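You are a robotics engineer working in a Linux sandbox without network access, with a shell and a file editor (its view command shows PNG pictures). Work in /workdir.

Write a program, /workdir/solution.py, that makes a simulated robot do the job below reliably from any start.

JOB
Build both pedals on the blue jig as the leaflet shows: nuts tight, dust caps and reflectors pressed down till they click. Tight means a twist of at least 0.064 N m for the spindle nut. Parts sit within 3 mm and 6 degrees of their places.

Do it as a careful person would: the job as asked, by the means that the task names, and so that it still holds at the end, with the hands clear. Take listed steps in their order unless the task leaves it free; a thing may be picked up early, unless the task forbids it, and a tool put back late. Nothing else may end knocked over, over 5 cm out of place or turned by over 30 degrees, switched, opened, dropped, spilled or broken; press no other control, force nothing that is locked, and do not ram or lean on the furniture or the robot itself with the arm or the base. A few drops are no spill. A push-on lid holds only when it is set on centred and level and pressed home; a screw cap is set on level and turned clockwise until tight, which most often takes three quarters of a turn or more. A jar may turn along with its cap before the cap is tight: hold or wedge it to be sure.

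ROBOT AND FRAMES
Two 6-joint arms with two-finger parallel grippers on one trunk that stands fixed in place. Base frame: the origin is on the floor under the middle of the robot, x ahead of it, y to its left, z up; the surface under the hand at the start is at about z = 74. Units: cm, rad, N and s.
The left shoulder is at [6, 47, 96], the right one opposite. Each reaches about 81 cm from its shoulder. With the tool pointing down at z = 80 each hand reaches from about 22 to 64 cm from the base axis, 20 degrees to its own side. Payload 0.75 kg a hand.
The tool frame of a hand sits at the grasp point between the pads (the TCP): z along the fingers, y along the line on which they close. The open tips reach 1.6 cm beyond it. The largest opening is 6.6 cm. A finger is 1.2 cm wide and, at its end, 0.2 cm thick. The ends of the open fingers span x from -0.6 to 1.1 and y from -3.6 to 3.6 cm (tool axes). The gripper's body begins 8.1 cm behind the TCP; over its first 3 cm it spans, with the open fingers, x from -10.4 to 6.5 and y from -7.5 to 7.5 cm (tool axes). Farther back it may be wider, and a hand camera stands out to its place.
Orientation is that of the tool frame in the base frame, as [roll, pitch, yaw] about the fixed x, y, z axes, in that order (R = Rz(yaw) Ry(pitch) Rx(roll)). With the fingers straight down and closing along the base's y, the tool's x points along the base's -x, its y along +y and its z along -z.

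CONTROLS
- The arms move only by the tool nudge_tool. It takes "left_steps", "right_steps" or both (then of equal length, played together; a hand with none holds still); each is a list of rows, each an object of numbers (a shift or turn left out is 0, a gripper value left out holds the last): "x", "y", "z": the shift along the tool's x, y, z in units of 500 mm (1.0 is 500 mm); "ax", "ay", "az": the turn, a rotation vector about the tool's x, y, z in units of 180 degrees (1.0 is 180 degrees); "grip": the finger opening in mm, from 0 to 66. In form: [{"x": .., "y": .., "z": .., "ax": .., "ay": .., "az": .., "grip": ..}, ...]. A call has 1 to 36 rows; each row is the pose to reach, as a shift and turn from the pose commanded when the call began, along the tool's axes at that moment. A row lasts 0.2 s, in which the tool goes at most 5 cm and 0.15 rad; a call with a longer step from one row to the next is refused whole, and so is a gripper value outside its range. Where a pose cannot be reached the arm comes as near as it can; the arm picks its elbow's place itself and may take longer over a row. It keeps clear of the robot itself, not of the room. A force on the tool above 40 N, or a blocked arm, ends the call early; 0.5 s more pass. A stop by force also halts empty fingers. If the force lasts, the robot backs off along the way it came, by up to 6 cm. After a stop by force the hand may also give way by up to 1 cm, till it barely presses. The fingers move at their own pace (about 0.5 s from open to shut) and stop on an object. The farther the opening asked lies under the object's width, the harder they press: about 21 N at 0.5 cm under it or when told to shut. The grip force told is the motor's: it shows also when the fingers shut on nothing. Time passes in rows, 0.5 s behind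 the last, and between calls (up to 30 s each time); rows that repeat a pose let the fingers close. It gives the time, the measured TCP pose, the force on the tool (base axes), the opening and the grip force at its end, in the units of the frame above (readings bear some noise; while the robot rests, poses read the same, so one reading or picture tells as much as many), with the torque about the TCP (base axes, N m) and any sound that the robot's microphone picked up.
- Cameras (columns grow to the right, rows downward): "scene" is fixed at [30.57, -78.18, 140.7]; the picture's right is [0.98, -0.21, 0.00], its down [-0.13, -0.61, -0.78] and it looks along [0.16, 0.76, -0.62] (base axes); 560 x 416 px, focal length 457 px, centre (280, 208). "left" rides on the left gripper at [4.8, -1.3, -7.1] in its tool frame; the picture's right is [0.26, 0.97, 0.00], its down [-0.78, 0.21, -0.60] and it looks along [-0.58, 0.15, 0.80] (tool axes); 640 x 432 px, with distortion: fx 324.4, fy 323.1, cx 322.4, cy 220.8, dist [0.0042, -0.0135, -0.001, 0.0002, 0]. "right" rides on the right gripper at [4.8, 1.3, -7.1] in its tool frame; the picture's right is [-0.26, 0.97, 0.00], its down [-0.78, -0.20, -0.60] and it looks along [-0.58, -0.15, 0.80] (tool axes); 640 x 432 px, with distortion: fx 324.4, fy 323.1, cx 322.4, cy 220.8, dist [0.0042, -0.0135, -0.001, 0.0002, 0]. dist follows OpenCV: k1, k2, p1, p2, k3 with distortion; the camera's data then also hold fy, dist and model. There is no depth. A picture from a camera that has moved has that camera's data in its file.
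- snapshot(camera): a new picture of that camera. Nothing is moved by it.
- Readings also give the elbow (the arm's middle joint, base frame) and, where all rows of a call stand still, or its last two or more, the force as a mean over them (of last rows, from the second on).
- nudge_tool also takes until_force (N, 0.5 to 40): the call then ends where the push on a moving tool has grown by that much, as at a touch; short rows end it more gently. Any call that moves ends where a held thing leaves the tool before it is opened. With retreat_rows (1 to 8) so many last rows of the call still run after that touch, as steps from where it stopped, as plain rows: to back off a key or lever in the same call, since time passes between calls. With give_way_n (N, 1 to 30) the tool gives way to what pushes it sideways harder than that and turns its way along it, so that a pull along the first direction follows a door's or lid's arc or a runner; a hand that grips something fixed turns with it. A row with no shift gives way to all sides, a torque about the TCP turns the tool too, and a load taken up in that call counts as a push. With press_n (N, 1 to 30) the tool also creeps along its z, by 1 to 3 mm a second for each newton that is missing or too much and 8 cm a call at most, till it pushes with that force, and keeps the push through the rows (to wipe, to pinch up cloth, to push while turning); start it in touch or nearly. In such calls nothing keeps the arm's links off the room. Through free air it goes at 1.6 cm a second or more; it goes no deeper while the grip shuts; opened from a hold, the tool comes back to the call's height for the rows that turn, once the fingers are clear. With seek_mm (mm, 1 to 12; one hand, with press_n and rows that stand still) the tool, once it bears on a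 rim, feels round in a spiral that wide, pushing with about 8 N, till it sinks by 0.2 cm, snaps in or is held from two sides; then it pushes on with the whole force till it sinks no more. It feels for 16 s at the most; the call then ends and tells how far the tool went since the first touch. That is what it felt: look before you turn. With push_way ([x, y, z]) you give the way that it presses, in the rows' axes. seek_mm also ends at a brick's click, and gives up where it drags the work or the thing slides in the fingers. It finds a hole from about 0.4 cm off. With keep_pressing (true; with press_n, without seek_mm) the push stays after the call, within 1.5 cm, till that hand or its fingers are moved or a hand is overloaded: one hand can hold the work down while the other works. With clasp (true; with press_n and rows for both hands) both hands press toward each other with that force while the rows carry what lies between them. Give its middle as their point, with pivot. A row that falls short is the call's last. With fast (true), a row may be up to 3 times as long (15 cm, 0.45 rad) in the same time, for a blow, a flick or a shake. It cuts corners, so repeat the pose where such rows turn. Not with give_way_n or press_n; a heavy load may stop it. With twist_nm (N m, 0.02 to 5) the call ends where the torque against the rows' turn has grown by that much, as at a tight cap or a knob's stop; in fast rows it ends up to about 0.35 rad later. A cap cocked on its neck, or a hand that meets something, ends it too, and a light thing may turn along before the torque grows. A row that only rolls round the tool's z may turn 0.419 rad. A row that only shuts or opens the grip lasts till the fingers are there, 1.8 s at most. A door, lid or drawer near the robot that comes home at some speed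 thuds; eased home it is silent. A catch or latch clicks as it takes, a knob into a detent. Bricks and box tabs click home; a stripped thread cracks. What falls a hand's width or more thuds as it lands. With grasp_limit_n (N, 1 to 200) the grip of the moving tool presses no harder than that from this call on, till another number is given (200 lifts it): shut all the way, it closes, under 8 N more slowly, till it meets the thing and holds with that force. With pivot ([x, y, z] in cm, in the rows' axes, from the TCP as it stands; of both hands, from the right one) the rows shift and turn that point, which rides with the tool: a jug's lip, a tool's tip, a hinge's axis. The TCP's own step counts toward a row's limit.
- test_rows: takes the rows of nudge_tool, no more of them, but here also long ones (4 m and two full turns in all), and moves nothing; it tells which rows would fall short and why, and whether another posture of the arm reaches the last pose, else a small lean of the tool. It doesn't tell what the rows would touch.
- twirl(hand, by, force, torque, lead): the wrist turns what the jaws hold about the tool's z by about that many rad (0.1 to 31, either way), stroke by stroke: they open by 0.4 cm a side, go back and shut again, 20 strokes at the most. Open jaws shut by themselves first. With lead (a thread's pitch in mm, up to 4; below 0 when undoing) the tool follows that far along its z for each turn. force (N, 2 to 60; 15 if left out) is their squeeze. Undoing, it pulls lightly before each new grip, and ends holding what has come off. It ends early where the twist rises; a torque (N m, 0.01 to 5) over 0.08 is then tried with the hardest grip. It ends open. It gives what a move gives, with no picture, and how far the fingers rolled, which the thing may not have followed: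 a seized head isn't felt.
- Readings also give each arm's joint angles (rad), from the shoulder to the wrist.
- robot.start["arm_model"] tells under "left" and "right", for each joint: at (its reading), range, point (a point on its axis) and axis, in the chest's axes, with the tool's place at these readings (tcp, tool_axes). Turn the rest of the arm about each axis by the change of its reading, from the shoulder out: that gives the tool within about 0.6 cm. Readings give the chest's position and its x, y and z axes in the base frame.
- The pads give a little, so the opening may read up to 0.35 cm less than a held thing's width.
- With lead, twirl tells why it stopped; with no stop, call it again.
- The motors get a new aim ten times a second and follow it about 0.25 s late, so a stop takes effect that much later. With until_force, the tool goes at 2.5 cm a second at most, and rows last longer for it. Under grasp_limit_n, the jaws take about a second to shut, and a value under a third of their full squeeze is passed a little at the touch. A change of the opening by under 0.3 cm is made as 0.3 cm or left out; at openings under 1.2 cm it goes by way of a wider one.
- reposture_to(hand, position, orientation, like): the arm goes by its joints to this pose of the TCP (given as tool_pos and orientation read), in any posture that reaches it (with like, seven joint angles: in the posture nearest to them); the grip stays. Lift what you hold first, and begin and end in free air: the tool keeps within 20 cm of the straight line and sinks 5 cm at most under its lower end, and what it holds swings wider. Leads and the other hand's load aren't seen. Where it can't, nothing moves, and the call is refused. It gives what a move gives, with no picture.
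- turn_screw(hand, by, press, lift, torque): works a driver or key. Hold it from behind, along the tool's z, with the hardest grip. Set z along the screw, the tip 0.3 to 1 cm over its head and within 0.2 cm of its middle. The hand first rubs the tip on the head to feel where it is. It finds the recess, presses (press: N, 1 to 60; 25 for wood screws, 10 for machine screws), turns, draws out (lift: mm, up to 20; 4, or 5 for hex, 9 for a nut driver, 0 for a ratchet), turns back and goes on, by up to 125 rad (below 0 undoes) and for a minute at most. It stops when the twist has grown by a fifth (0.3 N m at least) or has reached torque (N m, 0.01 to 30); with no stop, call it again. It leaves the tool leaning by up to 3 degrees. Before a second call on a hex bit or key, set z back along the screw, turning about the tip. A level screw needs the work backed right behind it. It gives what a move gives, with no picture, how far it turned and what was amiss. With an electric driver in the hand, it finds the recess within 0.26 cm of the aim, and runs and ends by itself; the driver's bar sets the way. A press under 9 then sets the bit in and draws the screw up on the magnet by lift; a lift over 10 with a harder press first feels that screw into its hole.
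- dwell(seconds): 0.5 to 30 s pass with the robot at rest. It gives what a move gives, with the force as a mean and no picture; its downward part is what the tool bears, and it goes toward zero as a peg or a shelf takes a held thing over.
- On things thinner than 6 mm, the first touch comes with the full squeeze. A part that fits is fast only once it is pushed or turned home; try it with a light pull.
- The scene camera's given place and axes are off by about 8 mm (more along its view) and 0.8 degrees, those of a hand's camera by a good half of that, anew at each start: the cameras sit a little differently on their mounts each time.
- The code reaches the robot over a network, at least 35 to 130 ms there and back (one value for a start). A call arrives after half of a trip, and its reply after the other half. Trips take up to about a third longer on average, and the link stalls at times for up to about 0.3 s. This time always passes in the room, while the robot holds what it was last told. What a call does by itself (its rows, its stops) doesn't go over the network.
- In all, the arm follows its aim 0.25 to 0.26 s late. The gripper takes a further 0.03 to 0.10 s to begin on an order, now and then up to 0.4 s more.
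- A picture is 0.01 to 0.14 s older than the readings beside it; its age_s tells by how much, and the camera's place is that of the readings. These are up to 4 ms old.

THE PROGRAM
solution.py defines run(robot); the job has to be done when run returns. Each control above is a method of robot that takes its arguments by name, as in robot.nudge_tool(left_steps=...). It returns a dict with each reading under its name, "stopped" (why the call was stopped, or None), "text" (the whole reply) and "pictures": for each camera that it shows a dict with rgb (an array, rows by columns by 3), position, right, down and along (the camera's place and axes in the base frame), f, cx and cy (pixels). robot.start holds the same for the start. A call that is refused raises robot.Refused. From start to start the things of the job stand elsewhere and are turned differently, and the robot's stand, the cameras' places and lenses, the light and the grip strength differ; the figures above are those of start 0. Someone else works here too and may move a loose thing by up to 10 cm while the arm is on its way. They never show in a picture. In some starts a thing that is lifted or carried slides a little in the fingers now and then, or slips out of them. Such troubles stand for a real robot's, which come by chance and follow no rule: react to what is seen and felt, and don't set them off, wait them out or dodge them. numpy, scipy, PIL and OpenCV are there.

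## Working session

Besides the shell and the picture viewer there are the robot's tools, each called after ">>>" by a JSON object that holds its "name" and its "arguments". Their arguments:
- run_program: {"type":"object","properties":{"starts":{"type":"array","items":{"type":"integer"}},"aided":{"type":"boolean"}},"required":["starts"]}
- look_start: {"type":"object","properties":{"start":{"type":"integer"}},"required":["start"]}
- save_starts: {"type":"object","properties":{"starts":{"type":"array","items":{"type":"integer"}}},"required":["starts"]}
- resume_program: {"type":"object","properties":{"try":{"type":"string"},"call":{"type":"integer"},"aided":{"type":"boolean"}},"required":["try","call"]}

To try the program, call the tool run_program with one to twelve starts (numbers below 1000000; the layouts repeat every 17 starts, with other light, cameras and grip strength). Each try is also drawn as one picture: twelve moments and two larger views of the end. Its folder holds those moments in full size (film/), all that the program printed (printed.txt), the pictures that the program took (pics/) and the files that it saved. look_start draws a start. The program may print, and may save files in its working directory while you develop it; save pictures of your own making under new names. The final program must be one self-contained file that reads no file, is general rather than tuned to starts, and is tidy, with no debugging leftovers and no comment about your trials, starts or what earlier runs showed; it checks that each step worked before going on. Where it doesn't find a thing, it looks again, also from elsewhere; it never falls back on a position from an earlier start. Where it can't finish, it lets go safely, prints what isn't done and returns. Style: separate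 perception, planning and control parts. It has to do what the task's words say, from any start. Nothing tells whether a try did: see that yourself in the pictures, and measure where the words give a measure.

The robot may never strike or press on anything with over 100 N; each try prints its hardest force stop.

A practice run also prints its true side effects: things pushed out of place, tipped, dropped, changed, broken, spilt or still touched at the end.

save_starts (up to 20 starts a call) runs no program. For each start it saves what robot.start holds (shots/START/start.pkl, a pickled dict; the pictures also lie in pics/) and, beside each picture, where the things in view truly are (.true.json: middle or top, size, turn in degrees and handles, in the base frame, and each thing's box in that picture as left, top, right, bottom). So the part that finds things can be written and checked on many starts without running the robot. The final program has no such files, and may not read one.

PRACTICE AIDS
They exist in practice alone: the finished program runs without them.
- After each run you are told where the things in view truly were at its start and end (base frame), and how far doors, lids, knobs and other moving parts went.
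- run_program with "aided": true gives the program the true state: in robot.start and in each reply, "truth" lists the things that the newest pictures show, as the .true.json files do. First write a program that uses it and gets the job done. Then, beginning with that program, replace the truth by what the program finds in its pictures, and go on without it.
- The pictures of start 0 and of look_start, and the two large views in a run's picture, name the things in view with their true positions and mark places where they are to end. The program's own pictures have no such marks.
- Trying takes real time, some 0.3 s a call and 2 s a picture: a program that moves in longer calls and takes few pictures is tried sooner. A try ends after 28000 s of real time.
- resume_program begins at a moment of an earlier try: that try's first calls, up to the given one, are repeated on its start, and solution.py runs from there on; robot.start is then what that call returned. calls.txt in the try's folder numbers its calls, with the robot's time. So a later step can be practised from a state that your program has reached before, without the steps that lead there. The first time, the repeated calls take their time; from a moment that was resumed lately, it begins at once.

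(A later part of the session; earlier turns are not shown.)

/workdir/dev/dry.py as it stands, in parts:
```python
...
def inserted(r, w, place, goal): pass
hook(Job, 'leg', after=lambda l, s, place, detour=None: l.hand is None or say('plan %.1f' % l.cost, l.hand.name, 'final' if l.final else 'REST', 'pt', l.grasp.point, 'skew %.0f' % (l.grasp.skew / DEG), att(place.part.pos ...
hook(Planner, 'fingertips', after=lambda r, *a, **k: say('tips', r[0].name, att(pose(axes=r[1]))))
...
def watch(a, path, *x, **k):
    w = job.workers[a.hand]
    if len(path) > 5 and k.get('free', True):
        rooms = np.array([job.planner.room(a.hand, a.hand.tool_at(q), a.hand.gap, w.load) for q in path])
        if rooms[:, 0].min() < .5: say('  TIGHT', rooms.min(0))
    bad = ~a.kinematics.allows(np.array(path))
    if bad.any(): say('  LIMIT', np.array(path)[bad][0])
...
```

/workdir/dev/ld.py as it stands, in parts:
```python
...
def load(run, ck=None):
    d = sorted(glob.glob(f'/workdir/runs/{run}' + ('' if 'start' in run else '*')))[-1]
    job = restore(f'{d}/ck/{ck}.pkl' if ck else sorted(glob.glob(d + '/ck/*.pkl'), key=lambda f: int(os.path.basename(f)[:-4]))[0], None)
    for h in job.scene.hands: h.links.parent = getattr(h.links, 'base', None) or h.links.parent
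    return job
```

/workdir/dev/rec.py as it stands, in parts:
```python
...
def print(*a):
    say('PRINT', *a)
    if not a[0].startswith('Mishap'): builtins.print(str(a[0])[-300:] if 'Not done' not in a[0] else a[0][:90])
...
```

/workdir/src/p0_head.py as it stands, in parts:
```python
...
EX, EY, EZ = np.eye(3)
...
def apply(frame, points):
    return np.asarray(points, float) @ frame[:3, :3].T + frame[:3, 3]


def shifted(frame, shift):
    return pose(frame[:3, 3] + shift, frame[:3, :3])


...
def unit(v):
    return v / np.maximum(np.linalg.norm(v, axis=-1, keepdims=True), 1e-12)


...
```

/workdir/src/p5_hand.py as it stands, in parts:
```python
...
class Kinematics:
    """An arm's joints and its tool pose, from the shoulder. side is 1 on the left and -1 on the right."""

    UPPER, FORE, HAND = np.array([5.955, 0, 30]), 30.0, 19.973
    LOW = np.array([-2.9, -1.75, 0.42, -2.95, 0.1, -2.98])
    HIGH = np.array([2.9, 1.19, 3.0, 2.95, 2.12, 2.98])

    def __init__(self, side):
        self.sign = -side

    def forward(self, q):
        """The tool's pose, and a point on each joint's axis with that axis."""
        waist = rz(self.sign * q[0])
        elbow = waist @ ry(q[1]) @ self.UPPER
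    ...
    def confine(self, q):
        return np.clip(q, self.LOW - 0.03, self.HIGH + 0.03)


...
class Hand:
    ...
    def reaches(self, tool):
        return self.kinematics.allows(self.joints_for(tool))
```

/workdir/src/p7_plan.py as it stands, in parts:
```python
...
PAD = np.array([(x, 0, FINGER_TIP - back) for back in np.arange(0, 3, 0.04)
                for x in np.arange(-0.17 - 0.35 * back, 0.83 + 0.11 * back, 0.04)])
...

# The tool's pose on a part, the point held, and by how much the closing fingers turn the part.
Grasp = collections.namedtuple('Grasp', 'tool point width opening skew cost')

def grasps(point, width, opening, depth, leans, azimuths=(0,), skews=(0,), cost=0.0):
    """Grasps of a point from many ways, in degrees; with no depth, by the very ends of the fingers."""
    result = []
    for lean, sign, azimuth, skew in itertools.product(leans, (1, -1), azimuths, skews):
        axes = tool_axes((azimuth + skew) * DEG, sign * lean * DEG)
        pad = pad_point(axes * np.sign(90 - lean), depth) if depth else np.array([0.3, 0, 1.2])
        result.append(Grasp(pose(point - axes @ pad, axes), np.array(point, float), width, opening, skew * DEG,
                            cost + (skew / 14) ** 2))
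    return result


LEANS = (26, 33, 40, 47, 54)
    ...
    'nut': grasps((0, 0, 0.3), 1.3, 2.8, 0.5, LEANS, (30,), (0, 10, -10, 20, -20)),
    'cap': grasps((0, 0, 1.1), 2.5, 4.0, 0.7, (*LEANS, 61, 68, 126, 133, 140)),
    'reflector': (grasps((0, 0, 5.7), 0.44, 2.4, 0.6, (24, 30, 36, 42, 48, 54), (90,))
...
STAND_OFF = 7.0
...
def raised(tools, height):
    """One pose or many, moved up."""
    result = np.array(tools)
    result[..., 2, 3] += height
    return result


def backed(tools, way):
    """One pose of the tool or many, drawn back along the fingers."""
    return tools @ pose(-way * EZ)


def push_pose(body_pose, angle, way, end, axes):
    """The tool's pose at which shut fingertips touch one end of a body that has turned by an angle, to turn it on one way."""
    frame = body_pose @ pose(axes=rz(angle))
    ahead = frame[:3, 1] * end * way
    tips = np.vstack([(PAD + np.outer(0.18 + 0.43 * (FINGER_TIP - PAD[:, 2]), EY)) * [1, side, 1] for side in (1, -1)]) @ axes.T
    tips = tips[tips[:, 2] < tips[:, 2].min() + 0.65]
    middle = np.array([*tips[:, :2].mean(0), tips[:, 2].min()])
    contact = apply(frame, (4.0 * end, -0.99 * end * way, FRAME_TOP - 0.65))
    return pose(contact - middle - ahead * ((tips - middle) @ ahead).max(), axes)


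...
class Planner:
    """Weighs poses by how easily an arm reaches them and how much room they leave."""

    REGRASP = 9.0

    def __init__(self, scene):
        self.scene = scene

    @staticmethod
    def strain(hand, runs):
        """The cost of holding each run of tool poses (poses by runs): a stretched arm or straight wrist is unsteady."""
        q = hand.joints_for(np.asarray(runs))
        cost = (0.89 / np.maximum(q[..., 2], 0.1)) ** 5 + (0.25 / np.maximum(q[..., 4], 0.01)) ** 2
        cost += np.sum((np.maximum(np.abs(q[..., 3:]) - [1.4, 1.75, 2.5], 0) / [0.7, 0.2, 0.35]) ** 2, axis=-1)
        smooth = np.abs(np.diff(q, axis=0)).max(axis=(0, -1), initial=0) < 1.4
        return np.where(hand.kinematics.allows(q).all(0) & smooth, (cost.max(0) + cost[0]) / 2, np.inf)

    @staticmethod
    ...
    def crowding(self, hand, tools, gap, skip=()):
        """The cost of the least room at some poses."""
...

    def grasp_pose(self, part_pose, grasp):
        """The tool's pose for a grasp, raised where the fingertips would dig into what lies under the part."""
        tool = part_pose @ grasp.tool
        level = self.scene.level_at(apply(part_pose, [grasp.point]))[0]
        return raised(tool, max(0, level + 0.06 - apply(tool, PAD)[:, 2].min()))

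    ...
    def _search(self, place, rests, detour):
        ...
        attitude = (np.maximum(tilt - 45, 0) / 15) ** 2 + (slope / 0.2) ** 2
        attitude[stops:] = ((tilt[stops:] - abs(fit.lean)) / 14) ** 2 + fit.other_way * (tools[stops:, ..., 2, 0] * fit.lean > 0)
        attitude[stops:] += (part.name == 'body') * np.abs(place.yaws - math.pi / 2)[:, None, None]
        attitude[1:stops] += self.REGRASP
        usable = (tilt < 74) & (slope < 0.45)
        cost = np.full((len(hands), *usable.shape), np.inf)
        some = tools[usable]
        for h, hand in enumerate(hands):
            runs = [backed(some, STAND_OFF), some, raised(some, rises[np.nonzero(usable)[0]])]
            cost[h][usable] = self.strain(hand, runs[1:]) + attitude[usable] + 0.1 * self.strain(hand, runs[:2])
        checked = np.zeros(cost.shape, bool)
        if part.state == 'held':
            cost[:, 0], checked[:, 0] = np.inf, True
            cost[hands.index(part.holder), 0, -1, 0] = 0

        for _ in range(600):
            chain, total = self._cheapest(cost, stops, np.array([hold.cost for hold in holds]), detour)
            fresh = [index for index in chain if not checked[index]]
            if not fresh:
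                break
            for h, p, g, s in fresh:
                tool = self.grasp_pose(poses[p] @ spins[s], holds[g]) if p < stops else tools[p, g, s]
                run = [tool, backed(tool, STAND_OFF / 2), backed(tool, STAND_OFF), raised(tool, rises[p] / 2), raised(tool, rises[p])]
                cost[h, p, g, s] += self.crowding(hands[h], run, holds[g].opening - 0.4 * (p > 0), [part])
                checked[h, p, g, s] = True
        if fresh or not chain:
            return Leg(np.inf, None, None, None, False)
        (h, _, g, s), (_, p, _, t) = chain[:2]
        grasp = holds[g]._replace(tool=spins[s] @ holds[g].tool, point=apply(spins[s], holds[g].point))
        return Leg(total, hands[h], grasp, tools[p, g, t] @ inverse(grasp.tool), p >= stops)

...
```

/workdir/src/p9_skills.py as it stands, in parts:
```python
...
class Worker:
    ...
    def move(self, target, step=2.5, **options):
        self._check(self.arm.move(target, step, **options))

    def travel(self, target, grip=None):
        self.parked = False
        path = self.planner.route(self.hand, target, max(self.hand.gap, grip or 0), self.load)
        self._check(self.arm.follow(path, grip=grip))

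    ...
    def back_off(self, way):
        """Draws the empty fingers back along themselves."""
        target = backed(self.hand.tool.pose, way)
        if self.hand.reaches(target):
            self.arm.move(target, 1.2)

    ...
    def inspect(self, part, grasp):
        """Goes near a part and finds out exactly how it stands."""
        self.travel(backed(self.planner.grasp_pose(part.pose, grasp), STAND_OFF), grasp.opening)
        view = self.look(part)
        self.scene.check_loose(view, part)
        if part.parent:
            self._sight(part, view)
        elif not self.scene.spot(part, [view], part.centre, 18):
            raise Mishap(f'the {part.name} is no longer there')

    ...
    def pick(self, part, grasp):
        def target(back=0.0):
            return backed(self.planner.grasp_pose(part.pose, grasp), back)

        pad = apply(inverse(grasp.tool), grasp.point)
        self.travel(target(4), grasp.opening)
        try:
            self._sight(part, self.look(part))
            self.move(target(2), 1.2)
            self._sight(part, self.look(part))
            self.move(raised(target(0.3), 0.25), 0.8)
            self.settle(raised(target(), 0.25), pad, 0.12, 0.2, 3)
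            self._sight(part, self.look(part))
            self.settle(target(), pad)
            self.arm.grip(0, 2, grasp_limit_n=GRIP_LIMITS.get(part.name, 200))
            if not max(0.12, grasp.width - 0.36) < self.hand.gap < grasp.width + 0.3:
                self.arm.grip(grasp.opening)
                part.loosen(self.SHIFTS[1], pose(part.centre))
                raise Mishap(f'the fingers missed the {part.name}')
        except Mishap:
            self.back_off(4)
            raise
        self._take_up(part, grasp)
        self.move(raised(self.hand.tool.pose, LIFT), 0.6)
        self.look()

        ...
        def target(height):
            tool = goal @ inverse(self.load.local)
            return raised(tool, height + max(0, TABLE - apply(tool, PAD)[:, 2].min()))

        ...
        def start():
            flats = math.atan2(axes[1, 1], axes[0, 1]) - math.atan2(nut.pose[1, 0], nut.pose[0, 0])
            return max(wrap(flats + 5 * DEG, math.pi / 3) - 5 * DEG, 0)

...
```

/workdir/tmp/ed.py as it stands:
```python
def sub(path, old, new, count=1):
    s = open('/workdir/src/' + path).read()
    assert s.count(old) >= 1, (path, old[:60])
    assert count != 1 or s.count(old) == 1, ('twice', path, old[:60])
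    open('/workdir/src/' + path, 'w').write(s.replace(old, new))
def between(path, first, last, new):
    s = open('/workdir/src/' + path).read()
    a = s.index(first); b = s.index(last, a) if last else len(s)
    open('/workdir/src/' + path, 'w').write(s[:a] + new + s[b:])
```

```bash
cd /workdir && python -c "
import pickle; s = pickle.load(open('shots/1/start.pkl','rb')); print(s['arm_model']['left']['range'], s['arm_model']['right']['range'])"; cat shots/1/pics/*scene.true.json | python -c "
import json,sys; d=json.load(sys.stdin); print([ (t.get('name'), t.get('middle')) for t in (d if isinstance(d, list) else d.get('things', []))][-4:])"
```

```text
[[-3.05433, 3.05433], [-1.81514, 1.22173], [0.0, 0.0], [0.03491, 3.10669], [-3.05433, 3.05433], [-1.8326, 2.19911], [-3.05433, 3.05433]] [[-3.05433, 3.05433], [-1.81514, 1.22173], [0.0, 0.0], [0.03491, 3.10669], [-3.05433, 3.05433], [-1.8326, 2.19911], [-3.05433, 3.05433]]
[('dust cap', None), ('pedal reflector', None), ('pedal reflector', None), ('spindle nut', None)]
```

```bash
cd /workdir/dev; python - <<'EOF'
from ed import *
sub('p5_hand.py', "HIGH = np.array([2.9, 1.19, 3.0, 2.95, 2.12, 2.98])", "HIGH = np.array([2.9, 1.212, 3.0, 2.95, 2.12, 2.98])\n    SPARE = np.array([0.1, 0.009, 0.08, 0.08, 0.05, 0.05])")
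sub('p5_hand.py', "np.clip(q, self.LOW - 0.03, self.HIGH + 0.03)", "np.clip(q, self.LOW - self.SPARE, self.HIGH + self.SPARE)")
sub('p7_plan.py', "[1.4, 1.75, 2.5], 0) / [0.7, 0.2, 0.35]) ** 2, axis=-1)", "[1.4, 1.75, 2.5], 0) / [0.7, 0.2, 0.35]) ** 2, axis=-1)\n        cost += (np.maximum(q[..., 1] - 1.16, 0) / 0.03) ** 2")
sub('p7_plan.py', """# The tool's pose on a part, the point held, and by how much the closing fingers turn the part.
Grasp = collections.namedtuple('Grasp', 'tool point width opening skew cost')""", """# The tool's pose on a part, the point held, by how much the closing fingers turn the part, and the ways
# in which the hand may come: from 0, along the fingers, to 1, straight down.
Grasp = collections.namedtuple('Grasp', 'tool point width opening skew cost ways')""")
sub('p7_plan.py', "cost + (skew / 14) ** 2))", "cost + (skew / 14) ** 2, (0, 0.5, 1) if depth else (0,)))")
sub('p7_plan.py', "    'cap': grasps((0, 0, 1.1), 2.5, 4.0, 0.7, (*LEANS, 61, 68, 126, 133, 140)),",
"""    'cap': (grasps((0, 0, 1.1), 2.5, 4.0, 0.7, (*LEANS, 61, 68, 126, 133, 140))
            + grasps((0, 0, 1.5), 2.5, 3.8, 0.5, range(38, 54, 2), (0, 5), cost=2)),""")
sub('p7_plan.py', '''def push_pose(''', '''def approach(tool, way, share):
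    """The pose that lies a share of the stand-off before a grasp, on one of its ways."""
    return shifted(tool, share * (STAND_OFF - 2 * way) * unit(way * EZ - (1 - way) * tool[:3, 2]))


def push_pose(''')
sub('p7_plan.py', """            runs = [backed(some, STAND_OFF), some, raised(some, rises[np.nonzero(usable)[0]])]
            cost[h][usable] = self.strain(hand, runs[1:]) + attitude[usable] + 0.1 * self.strain(hand, runs[:2])
        checked = np.zeros(cost.shape, bool)""", """            runs = [backed(some, STAND_OFF), some, raised(some, rises[np.nonzero(usable)[0]])]
            cost[h][usable] = self.strain(hand, runs[1:]) + attitude[usable] + np.minimum(0.1 * self.strain(hand, runs[:2]), 4)
        checked, ways = np.zeros(cost.shape, bool), collections.defaultdict(int)""")
sub('p7_plan.py', """                run = [tool, backed(tool, STAND_OFF / 2), backed(tool, STAND_OFF), raised(tool, rises[p] / 2), raised(tool, rises[p])]
                cost[h, p, g, s] += self.crowding(hands[h], run, holds[g].opening - 0.4 * (p > 0), [part])
                checked[h, p, g, s] = True""", """                extra, ways[h, p, g, s] = self._access(hands[h], tool, rises[p], holds[g], p == 0, part)
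                cost[h, p, g, s] += extra
                checked[h, p, g, s] = True""")
sub('p7_plan.py', "point=apply(spins[s], holds[g].point))", "point=apply(spins[s], holds[g].point), ways=(ways[chain[0]],))")
sub('p7_plan.py', '''    @staticmethod
    def _cheapest(''', '''    def _access(self, hand, tool, rise, grasp, taking, part):
        """The cost of the room at a grasp, over it and on the best way to it or from it; and that way."""
        gap, best = grasp.opening - 0.4 * (not taking), (np.inf, 0)
        least = self.crowding(hand, [tool, raised(tool, rise / 2), raised(tool, rise)], gap, [part])
        for way in grasp.ways if taking else (0,):
            run = [approach(tool, way, share) for share in (0.5, 1)]
            if least + 2 * way < best[0] and hand.reaches(run[1]):
                best = min(best, (max(least, self.crowding(hand, run, gap, [part])) + 2 * way, way))
        return best

    @staticmethod
    def _cheapest(''')
sub('p7_plan.py', '''    def grasp_pose(self, part_pose, grasp):
        """The tool's pose for a grasp, raised where the fingertips would dig into what lies under the part."""''',
'''    def grasp_pose(self, part_pose, grasp, share=0.0):
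        """The tool's pose for a grasp, raised where the fingertips would dig into what lies under the part;
        or the pose a share of the stand-off before that."""''')
sub('p7_plan.py', "        return raised(tool, max(0, level + 0.06 - apply(tool, PAD)[:, 2].min()))", "        return approach(raised(tool, max(0, level + 0.06 - apply(tool, PAD)[:, 2].min())), grasp.ways[0], share)")
sub('p9_skills.py', "self.travel(backed(self.planner.grasp_pose(part.pose, grasp), STAND_OFF), grasp.opening)", "self.travel(self.planner.grasp_pose(part.pose, grasp, 1), grasp.opening)")
sub('p9_skills.py', """        def target(back=0.0):
            return backed(self.planner.grasp_pose(part.pose, grasp), back)
""", """        def target(share=0.0):
            return self.planner.grasp_pose(part.pose, grasp, share)
""")
sub('p9_skills.py', "self.travel(target(4), grasp.opening)", "self.travel(target(0.6), grasp.opening)")
sub('p9_skills.py', "self.move(target(2), 1.2)\n            self._sight", "self.move(target(0.3), 1.2)\n            self._sight")
sub('p9_skills.py', "self.move(raised(target(0.3), 0.25), 0.8)", "self.move(raised(target(0.04), 0.25), 0.8)")
sub('p9_skills.py', """        except Mishap:
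            self.back_off(4)
            raise""", """        except Mishap:
            self.arm.move(target(0.6), 1.2)
            raise""")
EOF
cd ..; sed -i "s/'skew %.0f' % (l.grasp.skew \/ DEG)/'skew %.0f way %s' % (l.grasp.skew \/ DEG, l.grasp.ways[0])/" dev/rec.py dev/dry.py; sed -i 's/bad = ~a.kinematics.allows(np.array(path))/bad = np.abs(a.kinematics.confine(np.array(path)) - path).max(1) > .002/' dev/dry.py
export OMP_NUM_THREADS=1; seq 0 16 | timeout 570 xargs -P2 -I{} sh -c 'python dev/dry.py {} > tmp/dry{}.out 2>&1'; python dev/drysum.py 6
```

```text
0 END t=812 cpu=19 []
1 END t=827 cpu=25 []
    r-cap(early) 32.7 left REST pt [0.  0.  1.5] skew 0 way 0 az -41 lean -46 -> az -110 lean -46
2 END t=820 cpu=32 []
    l-cap(early) 24.5 left REST pt [0.  0.  1.1] skew 0 way 1 az -40 lean 47 -> az -80 lean 47
3 END t=799 cpu=22 []
    l-body 10.0 left final pt [0.   0.   8.65] skew 0 way 0 az -60 lean 54 -> az 1 lean 54
4 END t=824 cpu=20 []
    l-body 6.9 left final pt [2.6 0.  7.9] skew 0 way 0 az -59 lean 54 -> az -90 lean 54
5 END t=814 cpu=24 []
    r-cap 20.0 right REST pt [0.  0.  1.1] skew 0 way 0 az 79 lean 47 -> az 60 lean -43
6 END t=901 cpu=75 []
    r-cap 25.7 right REST pt [0.  0.  1.1] skew 0 way 0 az 109 lean 43 -> az 80 lean 43
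7 END t=842 cpu=29 []
    r-cap(early) 21.6 left REST pt [0.  0.  1.1] skew 0 way 0 az -21 lean -40 -> az -0 lean -40
8 END t=804 cpu=21 []
9 END t=783 cpu=28 []
    l-cap 6.5 left final pt [0.  0.  1.1] skew 0 way 0 az -56 lean 42 -> az -40 lean 26
10 END t=848 cpu=24 []
11 END t=835 cpu=21 []
12 END t=852 cpu=30 []
    r-cap(early) 23.2 right REST pt [0.  0.  1.5] skew 0 way 0 az 27 lean -44 -> az 85 lean -44
    l-body 6.1 left final pt [0.   0.   8.65] skew 0 way 0 az -41 lean 47 -> az -10 lean 47
13 END t=814 cpu=23 []
    r-body 12.9 right final pt [0.   0.   8.65] skew 0 way 0 az 46 lean 61 -> az 10 lean 61
    l-cap 19.9 left REST pt [0.  0.  1.1] skew 0 way 0 az 10 lean 47 -> az -120 lean -43
14 END t=867 cpu=25 []
15 END t=798 cpu=22 []
16 END t=857 cpu=34 []
    l-cap 22.4 left REST pt [0.  0.  1.1] skew 0 way 0 az -63 lean 47 -> az 60 lean -43
```

```bash
cd /workdir; ls; wc -l src/*.py; cat mk.sh; cat dev/stop_on.py; cat dev/rec.py
```

```text
dev
mk.sh
pics
runs
shots
solution.py
src
start0
tmp
    88 src/p0_head.py
   118 src/p1_shape.py
   102 src/p2_things.py
   116 src/p3_filter.py
   259 src/p4_view.py
   140 src/p5_hand.py
   286 src/p6_scene.py
   420 src/p7_plan.py
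   114 src/p8_arm.py
   350 src/p9_skills.py
   220 src/pa_job.py
  2213 total
#!/bin/bash
cd /workdir; cat src/p*.py dev/rec.py "$@" > solution.py; python -c "import ast;ast.parse(open('solution.py').read())"
def prepare(job):
    seen = []
    inner = Mishap.__init__
    def m(s, *a):
        inner(s, *a); seen.append(a)
    Mishap.__init__ = m
    def stop(*a):
        if len(seen) >= globals().get('MAX_MISHAPS', 3): raise Halt
    hook(Job, 'build', before=stop)


# ---- development only ----
import pickle, time, sys, types, os, traceback
np.set_printoptions(suppress=True, precision=2, linewidth=200)
LOG = open('log.txt', 'a', buffering=1)
import builtins
def say(*a): builtins.print('#%d' % REC.count, *a, file=LOG)
def print(*a):
    say('PRINT', *a)
    if not a[0].startswith('Mishap'): builtins.print(str(a[0])[-300:] if 'Not done' not in a[0] else a[0][:90])
class Recorder:
    def __init__(s, robot, first=0): s.r, s.start, s.Refused, s.count, s.clock, s.calls = robot, robot.start, robot.Refused, first, 0, open('calls.pkl', 'wb')
    def __getattr__(s, name):
        if name.startswith('__'): raise AttributeError(name)
        def call(**kw):
            out = getattr(s.r, name)(**kw); s.count += 1; s.clock = out.get('clock', s.clock); s.last = out
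            slim = dict(out, pictures={k: {a: b for a, b in p.items() if a != 'rgb'} for k, p in out.get('pictures', {}).items()}); slim.pop('text', None)
            pickle.dump((s.count, name, kw, slim), s.calls); s.calls.flush()
            if out.get('stopped'): say('STOP', out['stopped'])
            for k in out:
                if 'hear' in k or 'reach' in k: say(k, out[k])
            return out
        return call
class _P(pickle.Pickler):
    def persistent_id(s, o):
        if isinstance(o, Recorder): return 'robot'
        if isinstance(o, type) and globals().get(o.__name__) is o and o.__name__ not in ('ConvexHull', 'Rotation'): return 'class ' + o.__name__
        for k, v in SHAPES.items():
            if o is v: return 'shape ' + k
def checkpoint(job):
    os.makedirs('ck', exist_ok=True)
    with open('ck/%d.pkl' % REC.count, 'wb') as f: _P(f).dump(job)
def restore(path, robot):
    class U(pickle.Unpickler):
        def persistent_load(s, k): return robot if k == 'robot' else globals()[k[6:]] if k.startswith('class') else SHAPES[k[6:]]
    return U(open(path, 'rb')).load()
def draw(view):
    os.makedirs('v', exist_ok=True); zero = view.belief.zero()
    cv2.imwrite('v/%d.jpg' % view.number, view.rgb[..., ::-1], [cv2.IMWRITE_JPEG_QUALITY, 96])
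    pts = [view._motion(o, zero)[0] for o in view.outlines([t for t in view.things if t.name != 'tray' or 1], zero, 4.0)]
    np.save('v/%d.npy' % view.number, np.vstack(pts).astype(np.float32) if pts else np.zeros((0, 2)))
def hook(cls, name, before=None, after=None):
    inner = cls.__dict__[name]; static = isinstance(inner, staticmethod); inner = getattr(cls, name)
    def f(*a, **k):
        if before: before(*a, **k)
        r = inner(*a, **k)
        if after: after(r, *a, **k)
        return r
    setattr(cls, name, staticmethod(f) if static else f)
def att(T): return 'az %.0f lean %.0f at %s' % (math.atan2(T[1, 2], T[0, 2]) / DEG, math.atan2(-T[2, 0], -T[2, 2]) / DEG, T[:3, 3].round(1))
def where(p): return '%s %s %s tilt %.0f yaw %.0f' % (p.name, p.state, p.centre.round(1), angle_between(p.axis, EZ) / DEG, math.atan2(p.pose[1, 0], p.pose[0, 0]) / DEG)
def instrument():
    def numbered(r, scene, hand): r.number = REC.count; r.notes = []
    hook(Scene, 'view', after=numbered)
    hook(View, 'fit', after=lambda r, v, things, *a: hasattr(v, 'notes') and v.count and v.notes.append('%s %.2f/%d' % (things[0].name[:5], r, v.count)))
    hook(View, 'track', after=lambda r, v, t, *a: say('  track %s %.2f/%d' % (t.name, r, v.count), (t.local[:3, 3], turn_vector(t.local[:3, :3]) / DEG) if t.parent and t.state == 'held' else where(t)) or (t.state != 'held' and draw(v)))
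    hook(Worker, 'look', after=lambda v, w, *a, **k: (say('  look', w.hand.name, *v.notes), draw(v)))
    hook(Scene, 'spot', after=lambda r, s, p, views, *a: (say('spot', r, where(p), views[-1].notes[-1:]), [draw(v.recall(s.things)) for v in views]))
    hook(Job, 'leg', after=lambda l, s, place, detour=None: l.hand is None or say('plan %.1f' % l.cost, l.hand.name, 'final' if l.final else 'REST', 'pt', l.grasp.point, 'skew %.0f way %s' % (l.grasp.skew / DEG, l.grasp.ways[0]), att(place.part.pose @ l.grasp.tool), '->', att(l.target @ l.grasp.tool)))
    hook(Worker, '_feel', after=lambda r, w, place, *a: say(' feel', r[0][:2] * 10, 'h %.2f up %.2f' % r[1:], 'F', w.hand.force))
    hook(Worker, '_sink', after=lambda r, w, place, *a: say(' sunk to %.2f' % w._offset(place)[1], 'F', w.hand.force))
    hook(Worker, 'settle', after=lambda r, w, T, pt, *a: say('  settled', (apply(w.hand.tool.pose, pt) - apply(T, pt)) * 10, 'F', w.hand.force))
    hook(Arm, 'grip', after=lambda r, a, o, *x, **k: say('  grip', o, 'gap', a.hand.gap, 'N', a.hand.squeeze, 'Fz', a.hand.force[2], 'tz', a.hand.torque[2]))
    hook(Arm, 'push', after=lambda r, a, T, pt, way, fs: say(' push', max(fs), r, (apply(a.hand.tool.pose, pt) - apply(T, pt)) * 10, 'F', a.hand.force, 'gap', a.hand.gap))
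    hook(Worker, '_twist', after=lambda r, w, idle: say('  twist %.3f' % r, 'gap', w.hand.gap, 'Fz', w.hand.force[2], 'z %.2f' % w.hand.latest[2, 3]))
    hook(Worker, '_stroke', after=lambda r, w, t, start, step, idle: say(' stroke', r, 'from %.0f' % (start / DEG), 'n', len(idle)))
    hook(Job, 'bring_forward', before=lambda j, place: say('== FORWARD', place))
    for n in ('inspect', 'pick', 'insert', 'set_down', 'press', 'sweep', 'tighten'): hook(Worker, n, before=lambda w, *a, n=n: say(n.upper(), w.hand.name))
    hook(Worker, 'sweep', after=lambda r, w, body, by, *a: say('swept by %.0f' % (by / DEG), where(body)))
    hook(Job, 'find', before=lambda j, p, *a: say('FIND', where(p)))
    hook(Job, 'build', before=lambda j, place: (say('== BUILD', place, 't=%.0f cpu=%.0f' % (REC.clock, time.process_time())), checkpoint(j)))
    hook(Job, 'explore', after=lambda r, j: (say('jig', j.scene.jig.position, 'leaflet', j.scene.leaflet.position), checkpoint(j)))
    def mishap(s, *a): Exception.__init__(s, *a); say('MISHAP', *a)
    Mishap.__init__ = mishap
class Halt(Exception): pass
def run(robot):
    global REC
    REC = Recorder(robot); instrument(); path = globals().get('RESUME')
    if path: REC.count = int(os.path.basename(path)[:-4])
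    job = restore(path, REC) if path else Job(REC)
    if 'prepare' in globals(): prepare(job)
    try: job.work()
    except Halt: pass
    except Exception: say(traceback.format_exc()); print(traceback.format_exc()[-600:])
    say('END t=%.0f cpu=%.0f' % (REC.clock, time.process_time())); checkpoint(job); job.finish()
```

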